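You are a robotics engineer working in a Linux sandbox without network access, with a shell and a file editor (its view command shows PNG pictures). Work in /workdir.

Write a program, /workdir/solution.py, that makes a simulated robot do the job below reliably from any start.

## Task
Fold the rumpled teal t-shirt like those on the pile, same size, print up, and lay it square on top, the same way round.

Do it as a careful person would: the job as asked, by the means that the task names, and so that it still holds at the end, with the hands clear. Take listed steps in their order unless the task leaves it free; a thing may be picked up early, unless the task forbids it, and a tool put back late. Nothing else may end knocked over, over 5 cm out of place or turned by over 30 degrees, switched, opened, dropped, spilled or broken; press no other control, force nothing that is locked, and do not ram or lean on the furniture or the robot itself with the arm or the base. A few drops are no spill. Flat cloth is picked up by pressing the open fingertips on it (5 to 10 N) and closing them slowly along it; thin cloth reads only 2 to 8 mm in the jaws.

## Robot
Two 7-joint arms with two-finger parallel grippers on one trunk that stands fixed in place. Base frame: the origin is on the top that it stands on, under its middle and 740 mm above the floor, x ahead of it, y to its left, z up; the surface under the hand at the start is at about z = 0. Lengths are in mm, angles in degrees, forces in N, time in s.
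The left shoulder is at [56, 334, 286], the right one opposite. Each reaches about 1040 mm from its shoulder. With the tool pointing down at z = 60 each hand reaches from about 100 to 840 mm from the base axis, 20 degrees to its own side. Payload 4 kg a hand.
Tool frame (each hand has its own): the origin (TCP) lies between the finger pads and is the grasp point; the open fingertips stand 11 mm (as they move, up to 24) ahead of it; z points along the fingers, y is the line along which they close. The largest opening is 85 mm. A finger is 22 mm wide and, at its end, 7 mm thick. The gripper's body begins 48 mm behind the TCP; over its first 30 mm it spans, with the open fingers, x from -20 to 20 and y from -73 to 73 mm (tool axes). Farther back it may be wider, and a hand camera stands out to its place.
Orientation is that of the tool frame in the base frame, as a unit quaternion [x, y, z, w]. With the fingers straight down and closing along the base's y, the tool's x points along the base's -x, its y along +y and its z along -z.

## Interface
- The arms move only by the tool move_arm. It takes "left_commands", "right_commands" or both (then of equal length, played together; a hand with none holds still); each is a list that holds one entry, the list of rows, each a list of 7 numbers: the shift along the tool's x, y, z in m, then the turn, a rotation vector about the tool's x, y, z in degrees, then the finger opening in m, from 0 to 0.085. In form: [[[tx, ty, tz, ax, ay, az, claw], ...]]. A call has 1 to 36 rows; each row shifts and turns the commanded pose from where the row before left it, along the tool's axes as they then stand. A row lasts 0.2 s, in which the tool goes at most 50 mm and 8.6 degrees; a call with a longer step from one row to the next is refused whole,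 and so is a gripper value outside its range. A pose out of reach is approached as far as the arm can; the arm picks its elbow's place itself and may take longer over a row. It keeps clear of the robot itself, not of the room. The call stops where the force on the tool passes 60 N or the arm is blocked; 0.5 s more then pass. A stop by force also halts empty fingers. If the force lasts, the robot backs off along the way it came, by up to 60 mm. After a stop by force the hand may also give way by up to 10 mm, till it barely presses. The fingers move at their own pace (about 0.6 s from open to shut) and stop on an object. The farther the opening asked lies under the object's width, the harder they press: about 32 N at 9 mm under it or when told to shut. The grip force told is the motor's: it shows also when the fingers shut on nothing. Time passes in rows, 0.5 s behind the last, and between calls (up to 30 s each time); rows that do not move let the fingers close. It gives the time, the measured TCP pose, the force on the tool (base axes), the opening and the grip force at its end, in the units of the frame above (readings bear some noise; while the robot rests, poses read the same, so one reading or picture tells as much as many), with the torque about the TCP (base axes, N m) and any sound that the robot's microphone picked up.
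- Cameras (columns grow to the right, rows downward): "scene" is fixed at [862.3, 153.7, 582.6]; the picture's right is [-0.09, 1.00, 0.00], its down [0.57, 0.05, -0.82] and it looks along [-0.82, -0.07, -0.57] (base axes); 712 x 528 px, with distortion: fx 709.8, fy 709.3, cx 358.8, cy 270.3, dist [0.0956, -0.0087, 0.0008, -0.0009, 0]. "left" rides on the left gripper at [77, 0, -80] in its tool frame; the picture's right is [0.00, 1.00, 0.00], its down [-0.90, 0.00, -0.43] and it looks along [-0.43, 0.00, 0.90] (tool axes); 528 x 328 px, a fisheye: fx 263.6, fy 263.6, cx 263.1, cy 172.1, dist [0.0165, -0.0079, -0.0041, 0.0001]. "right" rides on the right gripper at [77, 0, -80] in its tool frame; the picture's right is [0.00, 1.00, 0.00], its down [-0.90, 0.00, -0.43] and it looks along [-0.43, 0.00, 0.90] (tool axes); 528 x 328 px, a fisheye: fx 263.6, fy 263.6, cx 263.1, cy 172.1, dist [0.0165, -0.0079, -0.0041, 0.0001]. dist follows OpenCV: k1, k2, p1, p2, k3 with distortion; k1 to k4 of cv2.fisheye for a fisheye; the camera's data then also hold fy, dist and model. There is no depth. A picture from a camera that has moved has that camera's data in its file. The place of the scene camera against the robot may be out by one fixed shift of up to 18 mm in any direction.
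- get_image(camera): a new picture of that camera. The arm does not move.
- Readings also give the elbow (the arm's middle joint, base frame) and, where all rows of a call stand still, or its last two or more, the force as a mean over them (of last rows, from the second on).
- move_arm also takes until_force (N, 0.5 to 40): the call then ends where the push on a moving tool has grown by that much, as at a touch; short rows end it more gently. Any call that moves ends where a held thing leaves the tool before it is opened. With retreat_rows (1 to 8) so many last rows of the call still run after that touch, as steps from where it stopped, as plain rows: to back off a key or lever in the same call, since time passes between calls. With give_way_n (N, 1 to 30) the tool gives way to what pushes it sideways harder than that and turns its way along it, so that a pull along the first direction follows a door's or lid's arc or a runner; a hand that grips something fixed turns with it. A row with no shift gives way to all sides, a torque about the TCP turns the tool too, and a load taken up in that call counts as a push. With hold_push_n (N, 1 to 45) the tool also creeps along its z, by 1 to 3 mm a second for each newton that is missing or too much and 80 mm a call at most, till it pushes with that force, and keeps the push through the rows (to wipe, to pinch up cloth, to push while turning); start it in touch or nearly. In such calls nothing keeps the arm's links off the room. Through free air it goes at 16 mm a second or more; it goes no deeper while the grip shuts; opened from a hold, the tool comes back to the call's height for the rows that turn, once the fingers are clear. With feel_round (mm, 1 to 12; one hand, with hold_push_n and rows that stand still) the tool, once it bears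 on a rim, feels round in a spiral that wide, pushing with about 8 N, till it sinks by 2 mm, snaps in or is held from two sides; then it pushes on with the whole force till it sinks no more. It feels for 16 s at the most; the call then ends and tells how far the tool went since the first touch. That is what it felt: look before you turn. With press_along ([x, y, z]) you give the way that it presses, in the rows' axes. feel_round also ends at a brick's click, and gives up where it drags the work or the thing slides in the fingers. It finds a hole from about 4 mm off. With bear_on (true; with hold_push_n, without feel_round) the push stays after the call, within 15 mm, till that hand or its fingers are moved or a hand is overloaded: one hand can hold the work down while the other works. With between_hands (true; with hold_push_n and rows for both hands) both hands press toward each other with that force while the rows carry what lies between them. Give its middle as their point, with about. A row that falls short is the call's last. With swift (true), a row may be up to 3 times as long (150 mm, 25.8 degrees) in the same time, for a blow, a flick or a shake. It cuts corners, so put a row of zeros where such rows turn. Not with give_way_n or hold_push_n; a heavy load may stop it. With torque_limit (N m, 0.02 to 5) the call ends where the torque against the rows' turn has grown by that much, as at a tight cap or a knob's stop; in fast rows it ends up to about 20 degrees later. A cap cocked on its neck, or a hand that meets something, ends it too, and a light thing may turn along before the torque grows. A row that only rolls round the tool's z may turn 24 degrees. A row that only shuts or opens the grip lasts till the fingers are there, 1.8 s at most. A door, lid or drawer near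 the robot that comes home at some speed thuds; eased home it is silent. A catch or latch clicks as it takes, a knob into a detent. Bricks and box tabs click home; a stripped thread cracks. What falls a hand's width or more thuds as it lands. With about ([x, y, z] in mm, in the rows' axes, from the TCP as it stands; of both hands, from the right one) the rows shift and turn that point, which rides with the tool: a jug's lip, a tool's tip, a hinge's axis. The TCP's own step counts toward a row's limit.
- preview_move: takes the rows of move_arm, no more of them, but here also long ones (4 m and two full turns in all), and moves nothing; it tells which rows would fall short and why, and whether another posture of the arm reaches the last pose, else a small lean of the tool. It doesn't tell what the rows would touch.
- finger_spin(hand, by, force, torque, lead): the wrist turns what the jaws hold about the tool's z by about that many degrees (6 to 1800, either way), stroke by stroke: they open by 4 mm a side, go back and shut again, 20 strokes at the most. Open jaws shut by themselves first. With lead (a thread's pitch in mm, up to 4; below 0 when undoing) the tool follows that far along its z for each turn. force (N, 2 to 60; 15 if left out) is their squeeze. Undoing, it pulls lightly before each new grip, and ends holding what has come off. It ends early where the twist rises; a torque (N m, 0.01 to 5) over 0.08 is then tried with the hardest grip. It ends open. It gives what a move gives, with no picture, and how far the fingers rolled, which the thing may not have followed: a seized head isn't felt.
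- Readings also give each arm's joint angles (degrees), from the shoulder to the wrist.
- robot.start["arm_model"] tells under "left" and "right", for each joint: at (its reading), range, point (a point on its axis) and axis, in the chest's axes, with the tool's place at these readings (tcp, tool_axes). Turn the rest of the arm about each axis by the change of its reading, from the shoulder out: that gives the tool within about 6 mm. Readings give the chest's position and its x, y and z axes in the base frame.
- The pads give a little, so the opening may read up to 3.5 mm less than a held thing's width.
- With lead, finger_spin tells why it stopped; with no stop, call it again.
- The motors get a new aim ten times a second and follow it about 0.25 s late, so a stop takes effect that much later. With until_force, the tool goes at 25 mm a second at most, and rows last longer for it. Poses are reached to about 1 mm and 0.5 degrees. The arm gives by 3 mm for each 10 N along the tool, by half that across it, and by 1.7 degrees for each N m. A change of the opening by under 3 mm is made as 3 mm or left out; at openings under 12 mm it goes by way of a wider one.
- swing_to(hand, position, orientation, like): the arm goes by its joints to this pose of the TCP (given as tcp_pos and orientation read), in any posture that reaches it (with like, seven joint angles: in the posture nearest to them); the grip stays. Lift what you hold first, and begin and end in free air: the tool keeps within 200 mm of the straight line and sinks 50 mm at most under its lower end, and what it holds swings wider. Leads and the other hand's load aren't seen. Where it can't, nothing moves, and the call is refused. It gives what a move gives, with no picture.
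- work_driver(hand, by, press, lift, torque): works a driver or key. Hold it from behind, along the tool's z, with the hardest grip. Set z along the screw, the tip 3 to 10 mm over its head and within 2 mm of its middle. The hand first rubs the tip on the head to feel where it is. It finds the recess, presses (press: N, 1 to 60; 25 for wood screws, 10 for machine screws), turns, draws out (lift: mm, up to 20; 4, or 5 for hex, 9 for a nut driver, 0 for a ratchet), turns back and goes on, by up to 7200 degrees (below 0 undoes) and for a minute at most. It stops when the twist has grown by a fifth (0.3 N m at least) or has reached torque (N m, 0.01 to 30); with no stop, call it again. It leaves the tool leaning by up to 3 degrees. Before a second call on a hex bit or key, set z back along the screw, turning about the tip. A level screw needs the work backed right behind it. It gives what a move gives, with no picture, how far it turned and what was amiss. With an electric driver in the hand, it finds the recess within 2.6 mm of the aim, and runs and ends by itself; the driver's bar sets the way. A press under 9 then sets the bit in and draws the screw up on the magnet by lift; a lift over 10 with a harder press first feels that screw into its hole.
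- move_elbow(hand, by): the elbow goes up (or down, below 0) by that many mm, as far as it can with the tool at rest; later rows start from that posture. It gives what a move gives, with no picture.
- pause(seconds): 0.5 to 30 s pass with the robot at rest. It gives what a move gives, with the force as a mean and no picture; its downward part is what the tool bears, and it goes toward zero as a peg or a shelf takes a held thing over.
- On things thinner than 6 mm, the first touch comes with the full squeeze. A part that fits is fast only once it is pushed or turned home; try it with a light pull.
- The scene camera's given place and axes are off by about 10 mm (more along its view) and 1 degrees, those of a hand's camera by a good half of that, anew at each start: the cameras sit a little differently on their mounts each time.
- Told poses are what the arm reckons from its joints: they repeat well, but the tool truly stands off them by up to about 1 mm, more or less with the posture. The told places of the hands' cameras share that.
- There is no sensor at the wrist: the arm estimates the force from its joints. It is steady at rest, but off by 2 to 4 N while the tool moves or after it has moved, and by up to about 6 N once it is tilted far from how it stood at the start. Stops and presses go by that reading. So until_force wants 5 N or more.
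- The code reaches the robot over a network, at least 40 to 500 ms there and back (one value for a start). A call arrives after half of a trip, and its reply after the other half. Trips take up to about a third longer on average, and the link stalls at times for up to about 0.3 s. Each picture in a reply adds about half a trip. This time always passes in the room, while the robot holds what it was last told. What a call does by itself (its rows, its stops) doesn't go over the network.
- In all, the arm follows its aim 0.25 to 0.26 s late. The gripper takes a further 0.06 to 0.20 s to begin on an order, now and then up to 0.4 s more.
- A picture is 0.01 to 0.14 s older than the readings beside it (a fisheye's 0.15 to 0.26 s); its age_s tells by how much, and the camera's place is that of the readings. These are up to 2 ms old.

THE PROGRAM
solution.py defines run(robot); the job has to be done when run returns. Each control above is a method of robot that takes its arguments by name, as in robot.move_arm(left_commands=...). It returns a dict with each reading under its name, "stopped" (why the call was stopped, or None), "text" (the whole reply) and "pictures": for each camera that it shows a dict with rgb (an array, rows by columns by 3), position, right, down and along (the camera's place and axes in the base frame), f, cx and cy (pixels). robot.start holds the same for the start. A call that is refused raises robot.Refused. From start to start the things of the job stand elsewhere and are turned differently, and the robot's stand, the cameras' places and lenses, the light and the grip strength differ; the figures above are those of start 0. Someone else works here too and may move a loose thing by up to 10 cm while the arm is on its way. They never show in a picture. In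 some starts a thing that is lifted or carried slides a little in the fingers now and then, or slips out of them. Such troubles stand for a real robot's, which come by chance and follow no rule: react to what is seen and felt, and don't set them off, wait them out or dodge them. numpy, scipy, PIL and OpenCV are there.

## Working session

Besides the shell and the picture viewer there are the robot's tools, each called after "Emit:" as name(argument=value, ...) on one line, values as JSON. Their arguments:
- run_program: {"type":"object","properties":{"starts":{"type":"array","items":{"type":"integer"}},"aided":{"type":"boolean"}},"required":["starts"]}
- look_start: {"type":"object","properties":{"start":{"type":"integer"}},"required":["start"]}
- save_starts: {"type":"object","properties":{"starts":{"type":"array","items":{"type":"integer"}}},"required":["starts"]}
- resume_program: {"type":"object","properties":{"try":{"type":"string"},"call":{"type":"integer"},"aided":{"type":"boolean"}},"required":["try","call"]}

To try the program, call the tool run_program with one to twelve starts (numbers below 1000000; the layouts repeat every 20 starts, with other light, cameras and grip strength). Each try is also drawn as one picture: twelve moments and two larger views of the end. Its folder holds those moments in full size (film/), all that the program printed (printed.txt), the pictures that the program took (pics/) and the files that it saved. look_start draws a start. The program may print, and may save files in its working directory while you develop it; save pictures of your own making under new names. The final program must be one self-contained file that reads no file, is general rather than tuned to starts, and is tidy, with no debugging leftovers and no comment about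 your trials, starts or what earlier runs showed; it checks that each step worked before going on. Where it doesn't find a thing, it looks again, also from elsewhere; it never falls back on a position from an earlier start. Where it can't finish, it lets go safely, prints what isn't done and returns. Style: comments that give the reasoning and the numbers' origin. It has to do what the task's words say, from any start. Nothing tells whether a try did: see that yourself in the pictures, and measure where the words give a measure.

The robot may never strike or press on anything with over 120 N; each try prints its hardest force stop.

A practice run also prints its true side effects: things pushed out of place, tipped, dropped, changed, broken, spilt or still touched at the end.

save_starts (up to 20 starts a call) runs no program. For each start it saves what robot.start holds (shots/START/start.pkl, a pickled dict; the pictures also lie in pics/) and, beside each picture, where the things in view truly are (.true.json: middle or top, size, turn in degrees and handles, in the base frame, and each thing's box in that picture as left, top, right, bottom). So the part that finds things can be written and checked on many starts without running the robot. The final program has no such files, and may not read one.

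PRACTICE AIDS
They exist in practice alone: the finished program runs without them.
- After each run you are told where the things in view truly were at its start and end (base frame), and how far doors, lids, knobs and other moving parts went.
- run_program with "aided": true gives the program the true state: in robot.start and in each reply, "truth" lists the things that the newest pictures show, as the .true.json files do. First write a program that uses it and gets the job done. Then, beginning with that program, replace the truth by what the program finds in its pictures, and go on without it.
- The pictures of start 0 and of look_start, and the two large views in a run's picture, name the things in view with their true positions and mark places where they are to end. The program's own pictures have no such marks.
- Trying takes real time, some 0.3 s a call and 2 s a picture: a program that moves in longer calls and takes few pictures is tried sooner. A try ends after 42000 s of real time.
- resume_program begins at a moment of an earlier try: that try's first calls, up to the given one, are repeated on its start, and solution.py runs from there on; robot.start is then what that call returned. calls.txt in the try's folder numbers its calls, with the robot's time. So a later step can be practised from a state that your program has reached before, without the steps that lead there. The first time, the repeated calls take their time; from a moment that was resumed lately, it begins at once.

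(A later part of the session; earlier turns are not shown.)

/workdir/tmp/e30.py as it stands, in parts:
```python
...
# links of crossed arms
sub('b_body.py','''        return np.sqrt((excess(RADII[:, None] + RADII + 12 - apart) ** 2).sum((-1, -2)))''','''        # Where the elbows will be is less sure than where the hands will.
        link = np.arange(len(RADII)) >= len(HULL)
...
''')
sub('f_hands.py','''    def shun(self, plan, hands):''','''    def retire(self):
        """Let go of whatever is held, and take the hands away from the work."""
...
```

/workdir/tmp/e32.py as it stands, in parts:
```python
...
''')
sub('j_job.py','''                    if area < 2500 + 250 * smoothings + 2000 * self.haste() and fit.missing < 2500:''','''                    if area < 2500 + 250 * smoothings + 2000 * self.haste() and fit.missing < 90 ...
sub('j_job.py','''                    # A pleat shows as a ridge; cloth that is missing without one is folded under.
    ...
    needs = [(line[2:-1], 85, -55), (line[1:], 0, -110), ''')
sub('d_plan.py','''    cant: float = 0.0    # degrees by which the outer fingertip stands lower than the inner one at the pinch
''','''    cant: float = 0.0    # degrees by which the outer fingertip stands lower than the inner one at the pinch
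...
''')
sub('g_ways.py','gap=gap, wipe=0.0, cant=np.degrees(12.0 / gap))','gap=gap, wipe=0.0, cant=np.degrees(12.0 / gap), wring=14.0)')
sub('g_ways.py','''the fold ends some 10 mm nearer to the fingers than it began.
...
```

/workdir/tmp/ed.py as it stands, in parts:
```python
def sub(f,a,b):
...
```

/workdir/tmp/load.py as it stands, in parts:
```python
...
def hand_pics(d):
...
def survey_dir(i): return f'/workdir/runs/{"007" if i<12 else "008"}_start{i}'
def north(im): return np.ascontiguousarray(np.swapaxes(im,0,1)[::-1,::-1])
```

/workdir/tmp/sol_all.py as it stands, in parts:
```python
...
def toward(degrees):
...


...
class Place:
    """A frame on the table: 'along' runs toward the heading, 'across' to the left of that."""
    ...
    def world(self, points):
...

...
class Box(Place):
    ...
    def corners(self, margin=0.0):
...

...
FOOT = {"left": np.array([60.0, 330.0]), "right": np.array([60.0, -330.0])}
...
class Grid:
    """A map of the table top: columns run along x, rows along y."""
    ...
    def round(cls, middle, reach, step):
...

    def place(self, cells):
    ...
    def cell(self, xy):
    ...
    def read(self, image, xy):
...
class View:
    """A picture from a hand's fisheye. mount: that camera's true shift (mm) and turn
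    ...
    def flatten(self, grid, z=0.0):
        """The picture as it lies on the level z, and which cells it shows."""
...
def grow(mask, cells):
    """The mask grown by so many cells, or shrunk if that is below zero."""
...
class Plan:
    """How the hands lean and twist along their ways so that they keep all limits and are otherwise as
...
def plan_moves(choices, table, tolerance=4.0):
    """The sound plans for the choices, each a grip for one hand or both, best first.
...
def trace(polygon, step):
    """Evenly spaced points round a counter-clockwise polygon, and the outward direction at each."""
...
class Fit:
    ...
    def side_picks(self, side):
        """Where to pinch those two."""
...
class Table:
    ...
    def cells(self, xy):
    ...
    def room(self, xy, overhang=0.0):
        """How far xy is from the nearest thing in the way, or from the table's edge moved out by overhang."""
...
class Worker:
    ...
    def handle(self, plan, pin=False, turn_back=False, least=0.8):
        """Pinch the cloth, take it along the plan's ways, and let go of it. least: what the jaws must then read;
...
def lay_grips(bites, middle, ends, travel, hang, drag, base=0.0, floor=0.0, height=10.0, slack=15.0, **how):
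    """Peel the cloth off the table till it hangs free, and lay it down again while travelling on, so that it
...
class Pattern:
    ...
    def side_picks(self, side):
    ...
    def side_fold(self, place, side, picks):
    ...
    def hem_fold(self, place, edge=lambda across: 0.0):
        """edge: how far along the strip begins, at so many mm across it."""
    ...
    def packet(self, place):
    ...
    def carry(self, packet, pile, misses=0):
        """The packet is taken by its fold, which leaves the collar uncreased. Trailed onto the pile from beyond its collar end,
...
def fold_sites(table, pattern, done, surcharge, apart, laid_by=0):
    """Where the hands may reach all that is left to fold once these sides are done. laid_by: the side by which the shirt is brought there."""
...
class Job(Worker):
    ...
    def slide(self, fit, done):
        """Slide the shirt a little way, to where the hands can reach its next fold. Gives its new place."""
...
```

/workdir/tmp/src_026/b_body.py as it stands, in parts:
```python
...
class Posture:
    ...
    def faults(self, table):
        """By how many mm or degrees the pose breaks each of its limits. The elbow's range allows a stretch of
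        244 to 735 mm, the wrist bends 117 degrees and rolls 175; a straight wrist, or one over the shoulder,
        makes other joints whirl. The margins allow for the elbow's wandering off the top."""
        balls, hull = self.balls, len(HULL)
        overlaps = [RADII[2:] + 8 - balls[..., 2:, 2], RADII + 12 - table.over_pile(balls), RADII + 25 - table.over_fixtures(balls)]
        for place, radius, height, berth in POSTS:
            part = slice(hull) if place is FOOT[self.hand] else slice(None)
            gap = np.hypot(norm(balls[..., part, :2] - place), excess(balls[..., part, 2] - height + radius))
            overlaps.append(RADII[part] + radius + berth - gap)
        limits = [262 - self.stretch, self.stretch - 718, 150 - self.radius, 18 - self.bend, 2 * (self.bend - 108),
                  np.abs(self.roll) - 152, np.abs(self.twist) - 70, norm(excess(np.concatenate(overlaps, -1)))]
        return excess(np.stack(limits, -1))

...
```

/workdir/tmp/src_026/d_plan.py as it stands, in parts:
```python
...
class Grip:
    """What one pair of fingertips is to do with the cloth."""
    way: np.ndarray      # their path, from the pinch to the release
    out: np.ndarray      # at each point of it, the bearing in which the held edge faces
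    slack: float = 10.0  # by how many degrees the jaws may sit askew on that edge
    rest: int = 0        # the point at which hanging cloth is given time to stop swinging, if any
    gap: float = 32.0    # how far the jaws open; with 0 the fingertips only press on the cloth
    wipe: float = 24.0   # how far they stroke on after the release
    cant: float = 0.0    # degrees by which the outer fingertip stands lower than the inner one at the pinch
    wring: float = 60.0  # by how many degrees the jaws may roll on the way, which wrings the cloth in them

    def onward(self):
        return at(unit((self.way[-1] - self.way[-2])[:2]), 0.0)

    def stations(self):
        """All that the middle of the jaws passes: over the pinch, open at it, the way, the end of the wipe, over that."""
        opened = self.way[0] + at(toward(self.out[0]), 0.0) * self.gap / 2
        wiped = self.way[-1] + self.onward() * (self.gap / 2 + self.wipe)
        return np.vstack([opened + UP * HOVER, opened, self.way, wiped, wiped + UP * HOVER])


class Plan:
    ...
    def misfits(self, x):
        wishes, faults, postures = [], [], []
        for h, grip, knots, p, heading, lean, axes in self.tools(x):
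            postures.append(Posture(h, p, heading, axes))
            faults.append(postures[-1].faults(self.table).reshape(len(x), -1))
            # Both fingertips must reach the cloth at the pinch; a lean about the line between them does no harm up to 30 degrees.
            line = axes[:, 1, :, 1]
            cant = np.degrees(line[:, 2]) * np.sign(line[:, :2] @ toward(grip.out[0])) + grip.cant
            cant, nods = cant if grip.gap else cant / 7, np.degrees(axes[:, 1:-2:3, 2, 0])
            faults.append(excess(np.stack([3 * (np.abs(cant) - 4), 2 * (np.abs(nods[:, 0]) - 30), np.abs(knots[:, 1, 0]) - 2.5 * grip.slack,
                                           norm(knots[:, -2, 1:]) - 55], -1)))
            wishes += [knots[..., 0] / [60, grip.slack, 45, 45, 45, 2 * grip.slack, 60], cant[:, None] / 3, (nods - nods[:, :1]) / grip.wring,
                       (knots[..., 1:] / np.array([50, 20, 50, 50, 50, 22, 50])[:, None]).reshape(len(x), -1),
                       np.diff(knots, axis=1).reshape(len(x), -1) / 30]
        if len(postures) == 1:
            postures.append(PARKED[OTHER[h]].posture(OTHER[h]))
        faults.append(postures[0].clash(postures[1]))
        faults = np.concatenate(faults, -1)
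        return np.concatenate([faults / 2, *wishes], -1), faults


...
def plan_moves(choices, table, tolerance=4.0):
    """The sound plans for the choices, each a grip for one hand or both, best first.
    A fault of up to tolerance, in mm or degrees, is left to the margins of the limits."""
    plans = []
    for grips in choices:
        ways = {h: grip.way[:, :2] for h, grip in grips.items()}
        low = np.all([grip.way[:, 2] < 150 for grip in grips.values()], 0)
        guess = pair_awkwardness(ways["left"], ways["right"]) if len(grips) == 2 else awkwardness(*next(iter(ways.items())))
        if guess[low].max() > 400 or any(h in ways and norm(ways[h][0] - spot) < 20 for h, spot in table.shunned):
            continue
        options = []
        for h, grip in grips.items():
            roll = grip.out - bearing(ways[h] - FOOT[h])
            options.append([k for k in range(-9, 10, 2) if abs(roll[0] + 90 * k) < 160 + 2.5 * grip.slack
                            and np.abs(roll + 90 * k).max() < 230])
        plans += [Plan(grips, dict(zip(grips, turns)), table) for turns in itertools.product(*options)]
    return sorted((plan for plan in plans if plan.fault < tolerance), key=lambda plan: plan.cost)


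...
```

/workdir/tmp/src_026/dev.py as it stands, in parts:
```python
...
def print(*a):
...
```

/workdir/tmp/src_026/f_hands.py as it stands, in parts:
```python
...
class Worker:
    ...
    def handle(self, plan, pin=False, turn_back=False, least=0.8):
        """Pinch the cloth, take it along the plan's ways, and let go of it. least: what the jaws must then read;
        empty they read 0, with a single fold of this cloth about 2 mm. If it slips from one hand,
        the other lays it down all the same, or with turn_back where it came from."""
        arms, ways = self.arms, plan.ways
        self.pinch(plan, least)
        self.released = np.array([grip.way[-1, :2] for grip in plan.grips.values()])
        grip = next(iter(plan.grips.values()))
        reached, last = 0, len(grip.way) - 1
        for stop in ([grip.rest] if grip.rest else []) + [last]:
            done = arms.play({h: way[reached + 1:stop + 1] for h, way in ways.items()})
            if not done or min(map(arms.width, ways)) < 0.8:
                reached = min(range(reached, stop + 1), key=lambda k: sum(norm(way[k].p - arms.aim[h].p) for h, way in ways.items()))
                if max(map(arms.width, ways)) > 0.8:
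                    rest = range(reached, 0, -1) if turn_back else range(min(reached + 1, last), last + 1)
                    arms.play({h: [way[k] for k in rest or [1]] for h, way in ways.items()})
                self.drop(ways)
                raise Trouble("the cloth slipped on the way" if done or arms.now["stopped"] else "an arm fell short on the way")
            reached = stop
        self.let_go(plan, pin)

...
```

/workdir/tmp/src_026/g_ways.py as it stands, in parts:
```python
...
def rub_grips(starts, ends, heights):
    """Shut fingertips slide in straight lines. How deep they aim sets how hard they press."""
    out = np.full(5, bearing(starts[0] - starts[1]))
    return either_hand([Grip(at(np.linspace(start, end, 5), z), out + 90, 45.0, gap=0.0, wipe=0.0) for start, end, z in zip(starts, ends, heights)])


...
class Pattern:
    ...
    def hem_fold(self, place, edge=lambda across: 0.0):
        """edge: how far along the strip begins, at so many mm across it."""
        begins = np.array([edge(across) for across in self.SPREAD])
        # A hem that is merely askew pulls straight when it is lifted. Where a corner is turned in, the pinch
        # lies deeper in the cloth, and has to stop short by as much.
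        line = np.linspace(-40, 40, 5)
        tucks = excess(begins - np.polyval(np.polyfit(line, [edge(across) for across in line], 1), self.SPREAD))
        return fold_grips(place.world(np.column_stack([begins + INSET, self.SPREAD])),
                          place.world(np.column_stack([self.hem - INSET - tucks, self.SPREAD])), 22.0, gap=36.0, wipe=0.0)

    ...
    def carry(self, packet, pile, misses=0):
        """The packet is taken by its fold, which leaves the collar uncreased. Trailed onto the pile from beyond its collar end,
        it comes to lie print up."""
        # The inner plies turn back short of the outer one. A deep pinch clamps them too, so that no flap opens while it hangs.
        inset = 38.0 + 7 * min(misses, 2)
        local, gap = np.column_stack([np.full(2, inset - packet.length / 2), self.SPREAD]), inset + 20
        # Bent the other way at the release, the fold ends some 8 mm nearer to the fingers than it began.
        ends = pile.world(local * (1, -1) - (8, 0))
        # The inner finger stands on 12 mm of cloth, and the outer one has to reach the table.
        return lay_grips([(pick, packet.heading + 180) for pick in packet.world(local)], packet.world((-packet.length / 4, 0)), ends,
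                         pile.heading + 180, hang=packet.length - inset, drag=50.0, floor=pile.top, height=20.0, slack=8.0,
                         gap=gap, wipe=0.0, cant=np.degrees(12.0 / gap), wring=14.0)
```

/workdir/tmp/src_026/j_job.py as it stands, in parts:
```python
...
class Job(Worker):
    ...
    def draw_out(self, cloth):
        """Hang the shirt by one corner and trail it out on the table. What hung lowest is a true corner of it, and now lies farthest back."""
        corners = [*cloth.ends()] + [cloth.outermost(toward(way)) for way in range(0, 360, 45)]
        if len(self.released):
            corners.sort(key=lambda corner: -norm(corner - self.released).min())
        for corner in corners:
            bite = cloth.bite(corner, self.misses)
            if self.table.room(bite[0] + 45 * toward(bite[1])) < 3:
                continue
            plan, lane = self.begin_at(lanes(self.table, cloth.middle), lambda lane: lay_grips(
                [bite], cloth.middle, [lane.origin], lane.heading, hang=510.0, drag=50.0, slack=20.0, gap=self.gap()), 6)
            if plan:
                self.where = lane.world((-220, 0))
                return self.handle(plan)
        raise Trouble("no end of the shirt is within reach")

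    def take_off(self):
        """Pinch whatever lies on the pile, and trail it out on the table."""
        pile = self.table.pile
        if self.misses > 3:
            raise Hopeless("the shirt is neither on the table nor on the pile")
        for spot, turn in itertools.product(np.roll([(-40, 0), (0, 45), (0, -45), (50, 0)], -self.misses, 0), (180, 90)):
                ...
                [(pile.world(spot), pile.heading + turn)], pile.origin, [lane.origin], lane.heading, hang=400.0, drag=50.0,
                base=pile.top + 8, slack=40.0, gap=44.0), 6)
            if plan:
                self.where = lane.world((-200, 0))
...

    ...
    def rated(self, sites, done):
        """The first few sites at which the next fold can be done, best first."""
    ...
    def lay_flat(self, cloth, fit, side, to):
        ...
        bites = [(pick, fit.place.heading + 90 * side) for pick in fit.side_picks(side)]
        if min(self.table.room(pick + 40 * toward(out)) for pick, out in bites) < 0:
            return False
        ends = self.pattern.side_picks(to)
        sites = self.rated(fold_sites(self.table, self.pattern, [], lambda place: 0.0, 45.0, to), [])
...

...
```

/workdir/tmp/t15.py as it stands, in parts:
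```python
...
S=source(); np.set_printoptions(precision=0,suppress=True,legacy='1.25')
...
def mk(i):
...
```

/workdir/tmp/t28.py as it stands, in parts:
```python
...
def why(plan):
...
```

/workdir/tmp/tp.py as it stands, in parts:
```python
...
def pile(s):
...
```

```bash
cd /workdir; export OMP_NUM_THREADS=1; cat tmp/ed.py; cat tmp/t18.py | head -40; python3 - <<'E'
import pickle
s=pickle.load(open('/workdir/shots/18/start.pkl','rb'))
for j in s['arm_model']['left']['joints'] if isinstance(s['arm_model']['left'],dict) and 'joints' in s['arm_model']['left'] else [s['arm_model']['left']]: print(j)
print({k:v for k,v in s.items() if 'tcp' in k or 'joint' in k})
E
grep -n "short\|#7[0-9] \|#8[0-9] " runs/026_start46/log.txt | cut -c1-420 | head -24
```

```text
def sub(f,a,b):
    f='/workdir/src/'+f if '/' not in f else f
    t=open(f).read(); assert t.count(a)==1,(f,a,t.count(a)); open(f,'w').write(t.replace(a,b))
def cut(f,a,b,new):
    f='/workdir/src/'+f if '/' not in f else f
    t=open(f).read(); i=t.index(a); j=t.index(b,i) if b else len(t); open(f,'w').write(t[:i]+new+t[j:])
import sys; sys.path.insert(0,'/workdir/tmp')
from load import *; import tp
S=source(); np.set_printoptions(precision=0,suppress=True,legacy='1.25'); ims=[]
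for f in sys.argv[1:]:
    f='/workdir/runs/'+f; d=os.path.dirname(f); sv=pickle.load(open(d+'/survey.pkl','rb')); s=int(d.split('start')[1])
    views=[S.View(h,p,sv['mounts'][h]) for h,p in pickle.load(open(f,'rb'))]
    o,h=tp.pile(s); pile=S.Box(o,h,223.,182.,57.)
    top,ag=S.print_level(views,pile.origin); z=pile.top+14
    g=S.Grid((-170,-150),(170,150),1.5); g0=S.Grid((-170,-150),(170,150),1.5); g.xy=pile.world(g0.xy)
    si=S.Sight(views,g,z); m=si.pieces(5000)[0]; loc=g0.xy[m]; ink=g0.xy[S.Sight(views,g,top).ink]
    b=S.box_round(loc); 
    print(f[14:],'top',top,round(ag,2),'low',loc.min(0),'high',loc.max(0),'box',b.origin,round(S.wrap(b.heading,90),1),round(b.length),round(b.width),'fill',round(len(loc)*2.25/b.length/b.width,2),'ink',len(ink),ink.mean(0),np.percentile(ink,(2,98),axis=0).ravel())
    im=np.median([v.flatten(g,top)[0] for v in views[:1]],0)[...,::-1].astype(np.uint8).copy(); im[m&~S.grow(m,-1)]=(0,255,255)
    cv2.polylines(im,[g0.cell([(114.5,94.5),(-114.5,94.5),(-114.5,-94.5),(114.5,-94.5)]).astype(np.int32)],True,(0,0,255),1); ims.append(cv2.resize(north(im),None,fx=1.5,fy=1.5))
while len(ims)%6: ims.append(ims[0]*0)
cv2.imwrite('/workdir/tmp/a.png',np.vstack([np.hstack(ims[i:i+6]) for i in range(0,len(ims),6)]))
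{'at': [121.05, -39.36, 78.42, 94.54, 38.57, 93.72, 137.1], 'range': [[-175.0, 175.0], [-126.0, 126.0], [-175.0, 175.0], [2.0, 145.0], [-175.0, 175.0], [-117.0, 117.0], [-175.0, 175.0]], 'point': [[60.0, 330.0, -128.3], [64.6, 327.2, 0.0], [138.9, 438.2, 162.7], [204.1, 549.1, 329.3], [352.9, 404.0, 347.0], [430.2, 331.9, 353.9], [430.3, 331.8, 186.5]], 'axis': [[0.0, 0.0, -1.0], [0.8567, -0.5159, 0.0], [0.3271, 0.5433, 0.7732], [0.5627, 0.5453, -0.6213], [0.7308, -0.6794, 0.0657], [0.6808, 0.7325, 0.001], [0.0013, 0.0002, -1.0]], 'slides': [False, False, False, False, False, False, False], 'tcp': [430.5, 331.8, 44.4], 'tool_axes': [[-1.0, 0.0001, -0.0013], [0.0001, 1.0, 0.0002], [0.0013, 0.0002, -1.0]]}
{'left_tcp_pos': [430.4, 331.8, 330.1], 'left_joint angles': [121.1, -39.4, 78.4, 94.5, 38.6, 93.7, 137.1], 'right_tcp_pos': [455.9, -59.5, 256.4], 'right_joint angles': [20.5, 27.4, -21.6, 82.3, 10.2, 72.3, 137.0]}
78:  #70 swing_to t=190.6 real=512 | r [274,-122,461] F[0,0,1] w84.8/0 q[56,-10,-1,89,12,90,-49]
79:  #71 move_arm t=191.6 real=513 | l [274,129,462] F[-1,0,0] w85.2/0 q[56,-11,0,90,12,91,-49] | r [274,-122,462] F[1,0,-1] w84.8/0 q[56,-10,-1,90,13,90,-49]
80:  #72 image left {"own_corners":[[323,-40,8],[105,-115,10],[430,-166,-44],[354,273,16]],"neck":[500,71,2],"lies_open":0.74,"top_z":34.0}
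81:  #73 image right {"own_corners":[[323,-40,8],[105,-115,10],[430,-166,-44],[354,273,16]],"neck":[500,71,2],"lies_open":0.74,"top_z":34.0}
84:  #74 swing_to t=200.0 real=523 | r [119,-665,380] F[0,0,-1] w84.8/0 q[-77,3,3,90,0,87,1]
85:  #75 swing_to t=205.9 real=527 | l [512,18,184] F[-1,0,1] w85.2/0 q[34,38,-2,75,1,67,51]
86:  #76 preview_move every row is in reach
88:  #77 move_arm t=207.5 real=528 | l [511,18,67] F[0,0,-1] w32.0/0 q[33,46,-3,83,2,51,51]
89:  #78 move_arm t=210.1 real=554 | l [496,19,27] F[2,0,3] w1.6/19 q[34,48,-1,88,1,42,51]
90:  #79 move_arm t=214.8 real=598 | l [296,-78,561] F[0,0,0] w0.0/11 q[63,16,4,42,0,106,-33] stopped in row 20 (left hand): the held thing left the tool; the commanded pose is now the measured one
91:  #80 move_arm t=216.3 real=614 | l [296,-78,561] F[0,0,0] w40.0/0 q[63,16,4,42,0,106,-32]
92:an arm fell short on the way
93:  #81 swing_to t=223.3 real=622 | l [261,349,493] F[-1,0,0] w40.0/0 q[-46,-19,2,94,-28,107,88]
94:  #82 swing_to t=229.2 real=626 | r [241,-87,493] F[0,0,-1] w84.8/0 q[38,-21,-1,96,-14,78,28]
95:  #83 move_arm t=230.2 real=627 | l [261,348,493] F[-1,0,0] w85.2/0 q[-46,-19,2,94,-28,107,88] | r [242,-88,491] F[0,-1,-1] w84.8/0 q[38,-21,0,96,-14,78,28]
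96:  #84 image left {"own_corners":[[306,-1,2],[359,-13,2],[309,0,34],[291,38,4]],"neck":[289,-8,76],"lies_open":0.15,"top_z":106.0}
97:  #85 image right {"own_corners":[[306,-1,2],[359,-13,2],[309,0,34],[291,38,4]],"neck":[289,-8,76],"lies_open":0.15,"top_z":106.0}
98:  #86 swing_to t=235.6 real=632 | r [209,-22,459] F[1,-1,0] w84.8/0 q[72,-5,-6,86,16,88,-55]
99:  #87 swing_to t=243.1 real=637 | l [225,209,465] F[0,1,0] w85.2/0 q[46,-21,-2,94,8,97,-43]
100:  #88 move_arm t=244.2 real=638 | l [224,210,466] F[0,1,0] w85.2/0 q[46,-21,-2,94,8,97,-43] | r [209,-20,459] F[0,-2,1] w84.8/0 q[72,-5,-6,86,16,87,-56]
101:  #89 image left {"own_corners":[[306,-1,2],[359,-13,2],[309,0,34],[291,38,4]],"neck":[289,-8,76],"lies_open":0.15,"top_z":106.0}
114:an arm fell short on the way
```

```bash
cd /workdir; export OMP_NUM_THREADS=1; sed -n '108,113p' runs/026_start46/log.txt | cut -c1-230; grep -c "left the tool" runs/02[246]_start*/log.txt | grep -v ':0'; grep -h -B1 "left the tool" runs/02[246]_start*/log.txt | cut -c1-170
cd tmp; cat > e1.py <<'E'
from ed import *
sub('b_body.py',"limits = [262 - self.stretch, self.stretch - 718,","limits = [262 - self.stretch, (self.stretch - 716) / 4,")
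sub('j_job.py',"""        if min(self.table.room(pick + 40 * toward(out)) for pick, out in bites) < 0:
            return False
        ends""","""        if min(self.table.room(pick + 40 * toward(out), 25.0) for pick, out in bites) < 0:
            return False
        ends""")
sub('f_hands.py',"""            if not done or min(map(arms.width, ways)) < 0.8:
""","""            slipped = min(map(arms.width, ways)) < 0.8
            if slipped or not done:
""")
sub('f_hands.py','''"the cloth slipped on the way" if done or arms.now["stopped"] else "an arm fell short on the way"''','''"the cloth slipped on the way" if slipped else "an arm was cut short on the way"''')
E
python3 e1.py
```

```text
HANDLE draw_out call 93 0.8 0.1 {'left': ([370.0, -80.0], [252.0, 336.0, 10.0])}
  #94 move_arm t=259.4 real=660 | l [378,-94,68] F[-1,1,1] w32.0/0 q[54,44,1,87,-1,48,-85]
  #95 move_arm t=262.1 real=728 | l [371,-83,28] F[2,-2,6] w1.2/18 q[54,47,1,92,-1,41,-85]
  #96 move_arm t=267.2 real=803 | l [249,-215,558] F[0,0,0] w0.8/16 q[65,29,-6,24,-3,104,-71]
  #97 move_arm t=271.8 real=847 | l [260,337,36] F[0,0,0] w0.0/10 q[6,30,11,142,-16,20,20] stopped in row 19 (left hand): the held thing left the tool; the commanded pose is now the measured one
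  #98 move_arm t=275.0 real=862 | l [259,336,184] F[0,0,0] w40.0/0 q[16,4,20,130,-1,57,5]
runs/022_start33/log.txt:1
runs/026_start46/log.txt:2
  #97 move_arm t=310.5 real=827 | l [571,-47,534] F[0,2,-2] w0.0/27 q[43,34,10,23,2,97,66] | r [637,-334,442] F[2,0,0] w2.9/27 q[-3,37,-10,29,7,107,-103]
  #98 move_arm t=314.5 real=858 | l [95,-156,102] F[1,1,0] w0.0/21 q[75,37,-2,98,-19,45,40] | r [240,-424,81] F[1,1,-1] w2.9/27 q[-40,21,-6,139,-5,31,-63] stopped in row 
--
  #78 move_arm t=210.1 real=554 | l [496,19,27] F[2,0,3] w1.6/19 q[34,48,-1,88,1,42,51]
  #79 move_arm t=214.8 real=598 | l [296,-78,561] F[0,0,0] w0.0/11 q[63,16,4,42,0,106,-33] stopped in row 20 (left hand): the held thing left the tool; the commanded pose
--
  #96 move_arm t=267.2 real=803 | l [249,-215,558] F[0,0,0] w0.8/16 q[65,29,-6,24,-3,104,-71]
  #97 move_arm t=271.8 real=847 | l [260,337,36] F[0,0,0] w0.0/10 q[6,30,11,142,-16,20,20] stopped in row 19 (left hand): the held thing left the tool; the commanded pose
```

```bash
cd /workdir; export OMP_NUM_THREADS=1; python3 - <<'E'
import glob,re,collections,numpy as np
D=collections.defaultdict(list)
for f in sorted(glob.glob('runs/02[246]_start*/log.txt')):
    L=open(f).read().split('\n')
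    for i,l in enumerate(L):
        m=re.match(r'HANDLE (\w+) ',l)
        if m and m[1] not in('stroke','slide') and i+2<len(L):
            w=re.findall(r' w([\d.]+)/(\d+)',L[i+2])
            D[m[1]]+=[(float(a),int(b),f[5:16]) for a,b in w]
for k,v in D.items():
    w=np.array([a[0] for a in v]); print(k,len(w),np.percentile(w,[0,2,5,10,25,50,75,95]).round(1),[a for a in v if a[0]<1.9])
E
```

```text
draw_out 128 [0.  0.  1.6 2.  2.4 2.8 3.2 5.5] [(1.7, 27, '022_start22'), (0.0, 13, '024_start32'), (0.0, 9, '024_start32'), (1.6, 29, '024_start50'), (1.6, 19, '026_start46'), (1.2, 18, '026_start46'), (1.6, 30, '026_start55'), (0.0, 22, '026_start55'), (0.0, 20, '026_start55')]
spread 228 [0.  1.2 1.8 2.  2.3 2.4 2.8 3.6] [(0.0, 16, '022_start20'), (1.7, 33, '022_start22'), (1.6, 27, '022_start25'), (1.6, 27, '022_start33'), (1.5, 38, '024_start24'), (0.0, 20, '024_start31'), (1.5, 35, '024_start37'), (0.8, 27, '024_start39'), (0.0, 17, '024_start50'), (1.5, 33, '026_start52'), (0.0, 19, '026_start55'), (1.6, 25, '026_start55')]
lay_flat 308 [1.1 1.8 2.  2.  2.4 2.7 3.2 4.3] [(1.7, 36, '022_start22'), (1.1, 28, '022_start22'), (1.6, 28, '022_start29'), (1.6, 27, '022_start33'), (1.3, 27, '022_start33'), (1.8, 25, '024_start32'), (1.6, 31, '026_start55')]
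fold 282 [0.6 1.6 2.  2.1 2.4 2.8 3.2 5.2] [(1.6, 26, '022_start20'), (0.6, 27, '022_start33'), (1.6, 27, '022_start33'), (1.5, 36, '024_start37'), (1.6, 31, '026_start45'), (1.5, 33, '026_start52'), (1.5, 38, '026_start62')]
stack 92 [3.6 5.5 6.6 6.8 7.3 7.9 8.3 8.8] []
take_off 22 [0.  0.  0.  0.  0.  5.4 6.7 7.6] [(0.0, 32, '024_start35'), (0.0, 30, '024_start35'), (0.0, 31, '024_start35'), (0.0, 30, '024_start35'), (0.0, 32, '024_start35'), (0.0, 32, '024_start35'), (0.0, 32, '024_start35'), (0.0, 29, '024_start35'), (0.0, 32, '024_start35'), (0.0, 32, '024_start35')]
```

```bash
cd /workdir; export OMP_NUM_THREADS=1; cat > tmp/t29.py <<'E'
# the whole fold sequence offline from a site
import sys; sys.path.insert(0,'/workdir/tmp')
from t28 import *
def seq(a):
    lay,x,y,h=a; j=mk(lay); P=j.pattern; T=j.table; place=S.Place(np.array([x,y],float),float(h)); done=[]; out=f'{a}:'
    best=lambda ch,tol=4.:next(iter(S.plan_moves(ch,T,tol)),None)
    j.rub_any=lambda options:any(best(o) for o in options)
    for _ in range(8):
        plan=None
        for s in (1,-1):
            if s not in done:
                plan=best(P.side_fold(place,s,place.world(P.side_picks(s))),6.)
                if plan: done.append(s); out+=f' side{s}({plan.cost:.1f},{plan.fault:.1f})'; break
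        if not plan and len(done)==2:
            c=best(P.carry(P.packet(place),T.pile)); plan=c and best(P.hem_fold(place),6.)
            if plan: return out+f' hem({plan.cost:.1f}) carry({c.cost:.1f})'
        if not plan:
            try: place=j.slide(types.SimpleNamespace(place=place),done); out+=f' slide{place.origin} h{place.heading:.0f}'
            except S.Trouble as t: return out+f' {t}'
    return out
if __name__=='__main__':
    A=[tuple(map(int,a.split(','))) for a in sys.argv[1:]]
    print('\n'.join(Pool(2).map(seq,A,1)))
E
time python3 tmp/t29.py 15,412,448,306 15,396,448,306 15,444,432,300 15,380,480,312; sed -i 's/\[:3\]:/[:2]:/' tmp/t28.py;  time python3 tmp/t28.py 15 026_start55 3 28 35 39
```

```text
(15, 412, 448, 306): side-1(0.9,0.2) the hands can't reach the next fold
(15, 396, 448, 306): side-1(1.9,1.3) the hands can't reach the next fold
(15, 444, 432, 300): side-1(0.6,0.1) the hands can't reach the next fold
(15, 380, 480, 312): side-1(1.4,0.2) the hands can't reach the next fold
3 fit 595 up True
  side -1 picks [459. 511.] [659. 345.] out 65 room [73, 52]
    to1 [412. 448.] h306 fault 14 r:far@1=14
    to1 [332. 272.] h60 fault 7 r:far@1=7
    to-1 [396. 448.] h306 fault 13 r:far@1=13
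    to-1 [428. 480.] h300 fault 13 r:far@1=13
28 fit 765 up False
  side -1 picks [443. 535.] [665. 313.] out 62 room [67, 69]
    to1 [412. 448.] h306 none
    to1 [332. 272.] h60 fault 5 r:far@1=5
    to-1 [396. 448.] h306 fault 88 l:roll@8=17 r:far@8=60 clash@8=88
    to-1 [428. 480.] h300 none
35 fit 633 up False
  side 1 picks [679. 195.] [533. 495.] out 11 room [-1, 37]
    to1 [412. 448.] h306 fault 5 r:far@15=5
    to1 [332. 272.] h60 none
    to-1 [396. 448.] h306 fault 10 r:far@8=10
    to-1 [428. 480.] h300 fault 11 r:far@8=11
39 fit 966 up False
  side 1 picks [543. 102.] [745. 328.] out -57 room [11, 26]
    to1 [412. 448.] h306 fault 5 r:far@15=5
    to1 [332. 272.] h60 none
    to-1 [396. 448.] h306 fault 10 r:far@8=10
    to-1 [428. 480.] h300 fault 11 r:far@8=11
  side -1 picks [311. 458.] [581. 538.] out 123 room [56, -3]
    to1 [412. 448.] h306 fault 6 r:far@15=6
    to1 [332. 272.] h60 fault 20 r:far@1=18
    to-1 [396. 448.] h306 fault 10 r:far@8=10
    to-1 [428. 480.] h300 fault 11 r:far@8=11
real	0m33.304s
user	0m57.961s
sys	0m0.513s

real	2m41.261s
user	5m5.027s
sys	0m0.324s
```

```bash
cd /workdir/tmp; export OMP_NUM_THREADS=1; cat > e2.py <<'E'
from ed import *
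sub('d_plan.py',"""    slack: float = 10.0  # by how many degrees the jaws may sit askew on that edge
""","""    slack: float = 10.0  # by how many degrees the jaws may sit askew on that edge without harm
    skew: float = 60.0   # and at the most: a hand far out can only lean if its jaws close across the arm
""")
sub('d_plan.py',"np.abs(knots[:, 1, 0]) - 2.5 * grip.slack,","np.abs(knots[:, 1, 0]) - grip.skew,")
sub('d_plan.py',"< 160 + 2.5 * grip.slack","< 160 + grip.skew")
sub('g_ways.py',"out + 90, 45.0, gap=0.0","out + 90, 45.0, 110.0, gap=0.0")
sub('g_ways.py',"22.0, gap=36.0, wipe=0.0)","22.0, skew=25.0, gap=36.0, wipe=0.0)")
sub('g_ways.py',"height=20.0, slack=8.0,\n","height=20.0, slack=8.0,\n                         skew=20.0,")
sub('g_ways.py',"skew=20.0,                         gap=gap","skew=20.0, gap=gap")
sub('j_job.py',"base=pile.top + 8, slack=40.0, gap=44.0)","base=pile.top + 8, slack=40.0, skew=100.0, gap=44.0)")
sub('j_job.py',"""                self.where = lane.world((-220, 0))
                return self.handle(plan)""","""                self.where = lane.world((-220, 0))
                # The whole shirt hangs from one hand, and a single ply may slide out of it.
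                return self.handle(plan, least=1.7 - 0.3 * min(self.misses, 3))""")
E
python3 e2.py; cd ..; cat > tmp/t30.py <<'E'
import sys; sys.path.insert(0,'/workdir/tmp')
from t28 import *
def one(a):
    i,side=a; j=mk(i); T=j.table; out=''; P=j.pattern
    for c,site in j.rated(S.fold_sites(T,P,[],lambda p:0.,45.,side),[]):
        best=lambda ch:min((p.cost for p in S.plan_moves(ch,T)),default=np.inf)
        o=site.world(S.trace(S.OUTLINE,15.)[0]); cur=site.world(np.array([S.SLEEVE_TIP+(-30,45),S.SLEEVE_TIP+(-90,20),S.HEM_CORNER+(-25,50)])*(1,-side))
        out+=f'{i} to{side} c{c:.0f} {site.origin} h{site.heading:.0f} things {T.from_things[T.cells(o)].min():.0f} edge {T.from_edge[T.cells(o)].min():.0f} cur {T.from_things[T.cells(cur)].min():.0f} sides {[round(best(P.side_fold(site,s,site.world(P.side_picks(s)))),1) for s in (1,-1)]} hem {best(P.hem_fold(site)):.1f} carry {best(P.carry(P.packet(site),T.pile)):.1f}\n'
    return out
print(''.join(Pool(2).map(one,[(int(a),s) for a in sys.argv[1:] for s in (1,-1)],1)))
E
time python3 tmp/t30.py 15;  time python3 tmp/t29.py 15,412,448,306 15,396,448,306 15,444,432,300 15,380,480,312
```

```text
15 to1 c1472 [412. 448.] h306 things -22 edge -38 cur -42 sides [inf, 0.9] hem 0.7 carry 0.4
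15 to1 c1540 [332. 272.] h60 things -11 edge -48 cur 84 sides [2.1, 0.0] hem inf carry inf
15 to1 c1793 [380. 480.] h312 things -12 edge -41 cur -51 sides [inf, 1.4] hem 0.8 carry 0.5
15 to1 c1819 [460. 464.] h300 things 0 edge -58 cur -44 sides [inf, 0.9] hem 1.4 carry 0.5
15 to1 c1866 [332. 464.] h318 things -28 edge -27 cur -50 sides [inf, 11.9] hem 0.5 carry 0.4
15 to1 c1903 [540. 112.] h108 things -56 edge -22 cur 319 sides [inf, 1.9] hem 0.9 carry 18.2
15 to1 c2004 [556. 160.] h120 things -50 edge -25 cur 321 sides [inf, 6.7] hem 0.9 carry 15.9
15 to-1 c1229 [396. 448.] h306 things -31 edge -26 cur 260 sides [inf, 1.9] hem 0.6 carry 0.3
15 to-1 c1376 [428. 480.] h300 things -28 edge -24 cur 304 sides [inf, 3.7] hem 1.6 carry 0.5
15 to-1 c1766 [444. 432.] h300 things -22 edge -69 cur 321 sides [inf, 0.6] hem 0.7 carry 0.3
15 to-1 c1797 [476. 480.] h294 things -19 edge -49 cur 363 sides [inf, 3.7] hem 2.3 carry 0.6
15 to-1 c1952 [316. 288.] h48 things -14 edge -51 cur -4 sides [2.3, inf] hem inf carry 8.2
15 to-1 c1954 [268. 320.] h48 things -17 edge -40 cur 0 sides [18.9, inf] hem inf carry 8.1
15 to-1 c2135 [316. 288.] h30 things -44 edge -51 cur 16 sides [6.9, inf] hem inf carry 3.3

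(15, 412, 448, 306): side-1(0.9,0.2) the hands can't reach the next fold
(15, 396, 448, 306): side-1(1.9,1.3) the hands can't reach the next fold
(15, 444, 432, 300): side-1(0.6,0.1) the hands can't reach the next fold
(15, 380, 480, 312): side-1(1.4,0.2) the hands can't reach the next fold
real	1m11.698s
user	2m16.439s
sys	0m0.317s

real	0m33.434s
user	1m1.209s
sys	0m0.350s
```

```bash
cd /workdir; export OMP_NUM_THREADS=1; cat > tmp/t31.py <<'E'
import sys; sys.path.insert(0,'/workdir/tmp')
from t15 import *
i=int(sys.argv[1]); j=mk(i); T=j.table; g=S.Grid((-100,-300),(900,900),1.5)
vs=[S.View(p[0],p[1],j.mounts[p[0]]) for p in hand_pics(survey_dir(i))]; st=[]
for v in vs:
    rgb,sh=v.flatten(g,0.); rgb[~sh]=np.nan; st.append(rgb)
im=np.nan_to_num(np.nanmedian(st,0))[...,::-1].astype(np.uint8).copy()
r=T.room(g.xy)>0; im[r&~S.grow(r,-1)]=(255,255,255)
cv2.polylines(im,[g.cell(T.pile.corners()).astype(np.int32)],True,(0,0,255),1)
for h in S.HANDS:
    for R in (250,730,880): cv2.circle(im,tuple(g.cell(S.FOOT[h]).astype(int).tolist()),int(R/1.5),(255,255,0),1)
ims=[]
for a in sys.argv[2:]:
    x,y,h=map(float,a.split(',')); k=im.copy(); cv2.polylines(k,[g.cell(S.Place(np.array([x,y]),h).world(S.OUTLINE)).astype(np.int32)],True,(0,255,0),2); ims.append(north(k))
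cv2.imwrite('/workdir/tmp/a.png',np.hstack(ims))
E
python3 tmp/t31.py 15 412,448,306 332,272,60 2>/dev/null
```

```text
(no output)
```

View /workdir/tmp/a.png

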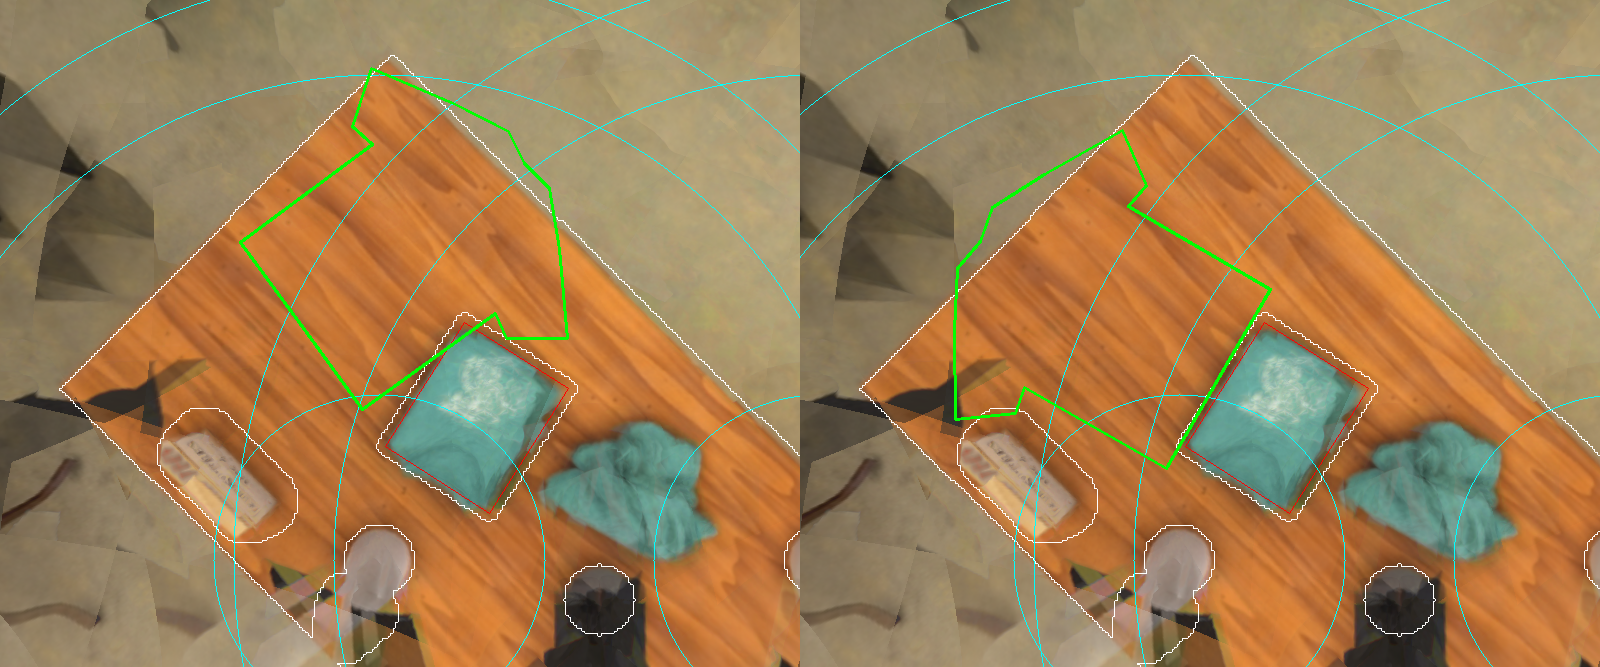

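```bash
cd /workdir; export OMP_NUM_THREADS=1; cat > tmp/t32.py <<'E'
import sys; sys.path.insert(0,'/workdir/tmp')
from t28 import *
import itertools
j=mk(18); T=j.table; P=j.pattern; pile=T.pile
def test(a):
    drag,spread,off,back,via,lift=a
    P.SPREAD=np.array([spread,-spread]); place=S.Place(np.array([150.,-120.]),30.); packet=P.packet(place); inset=38.
    local=np.column_stack([np.full(2,inset-packet.length/2),P.SPREAD]); ends=pile.world(local*(1,-1)-(8-back,off))
    ch=S.lay_grips([(p,packet.heading+180) for p in packet.world(local)],packet.world((-packet.length/4,0)),ends,pile.heading+180,hang=packet.length-inset,drag=drag,floor=pile.top,height=20.,slack=8.,skew=20.,gap=58.,wipe=-21.,cant=12.,wring=40.)[0]
    mid=(ch['left'].way[5]+ch['right'].way[5])/2
    for g in ch.values(): g.way[5,:2]+=np.array(via)-mid[:2]; g.way[5,2]+=lift
    pl=[S.Plan(ch,dict(left=a_,right=b_),T) for a_ in (-5,-3,-1) for b_ in (-3,-1,1)]
    p=min(pl,key=lambda p:p.cost)
    return f'{a} cost {p.cost:.0f} fault {p.fault:.0f} {p.turns}'+why(p)+'\n   '+' '.join(f'{h[0]}{k}:{w[k].p}{w[k].lean}' for h,w in p.ways.items() for k in (5,6,12))
A=[(20,67,0,0,(30,165),0),(20,55,10,10,(30,165),0),(0,55,10,10,(30,165),60),(20,45,15,15,(60,150),100),(40,55,15,10,(0,170),120),(20,55,10,10,(120,140),120)]
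print(pile); print('\n'.join(Pool(2).map(test,A,1)))
E
time python3 tmp/t32.py
```

```text
Box(origin=array([-82., 192.]), heading=-119.05460357666016, length=221.0, width=185.0, top=58.0)
(20, 67, 0, 0, (30, 165), 0) cost 207 fault 16 {'left': -1, 'right': -3} l:roll@1=5 r:bend@5=16
   l5:[-23. 203. 291.][-4.  2.] l6:[-202.  121.  291.][ 6. -7.] l12:[-97. 280. 103.][-10.  38.] r5:[ 85. 114. 289.][-1. 29.] r6:[-96.  46. 291.][33. 16.] r12:[ 23. 219. 104.][-17.  27.]
(20, 55, 10, 10, (30, 165), 0) cost 215 fault 19 {'left': -1, 'right': -3} l:roll@1=5 r:hit@9=19
   l5:[-17. 197. 291.][ 4. -1.] l6:[-211.  114.  292.][ 20. -14.] l12:[-100.  271.  103.][-10.  35.] r5:[ 76. 126. 289.][-2. 17.] r6:[-119.   51.  292.][30.  8.] r12:[  1. 222. 104.][-23.  26.]
(0, 55, 10, 10, (30, 165), 60) cost 161 fault 10 {'left': -1, 'right': -1} l:straight@1=5 r:hit@15=10
   l5:[-23. 190. 352.][21. 16.] l6:[-207.  120.  292.][36. 13.] l12:[-105.  276.  103.][ 2. 23.] r5:[ 76. 115. 350.][-3. 49.] r6:[-107.   54.  287.][27. 50.] r12:[  1. 221. 103.][-22.  26.]
(20, 45, 15, 15, (60, 150), 100) cost 256 fault 17 {'left': -1, 'right': -1} l:roll@16=7 r:hit@10=17 clash@16=3
   l5:[ 18. 175. 392.][12.  2.] l6:[-216.   99.  292.][37.  5.] l12:[-102.  267.  103.][-1. 29.] r5:[ 94. 103. 388.][ 9. 59.] r6:[-135.   37.  280.][45. 70.] r12:[-12. 225. 104.][-29.  25.]
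(40, 55, 15, 10, (0, 170), 120) cost 96 fault 13 {'left': -5, 'right': -3} r:hit@15=13
   l5:[-52. 201. 412.][16.  1.] l6:[-224.   94.  292.][17. -2.] l12:[-113.  286.  103.][10.  5.] r5:[ 49. 139. 411.][-10.  -1.] r6:[-123.   40.  291.][ 5. -1.] r12:[  8. 227.  95.][-60.  23.]
(20, 55, 10, 10, (120, 140), 120) cost 51 fault 8 {'left': -3, 'right': -1} r:hit@15=8
   l5:[ 63. 178. 412.][ 31. -15.] l6:[-217.  114.  292.][ 36. -16.] l12:[-111.  287.  104.][17. -4.] r5:[160. 101. 410.][11. 17.] r6:[-121.   49.  291.][36. 15.] r12:[  1. 222. 104.][-22.  26.]
real	0m8.995s
user	0m15.527s
sys	0m0.260s
```

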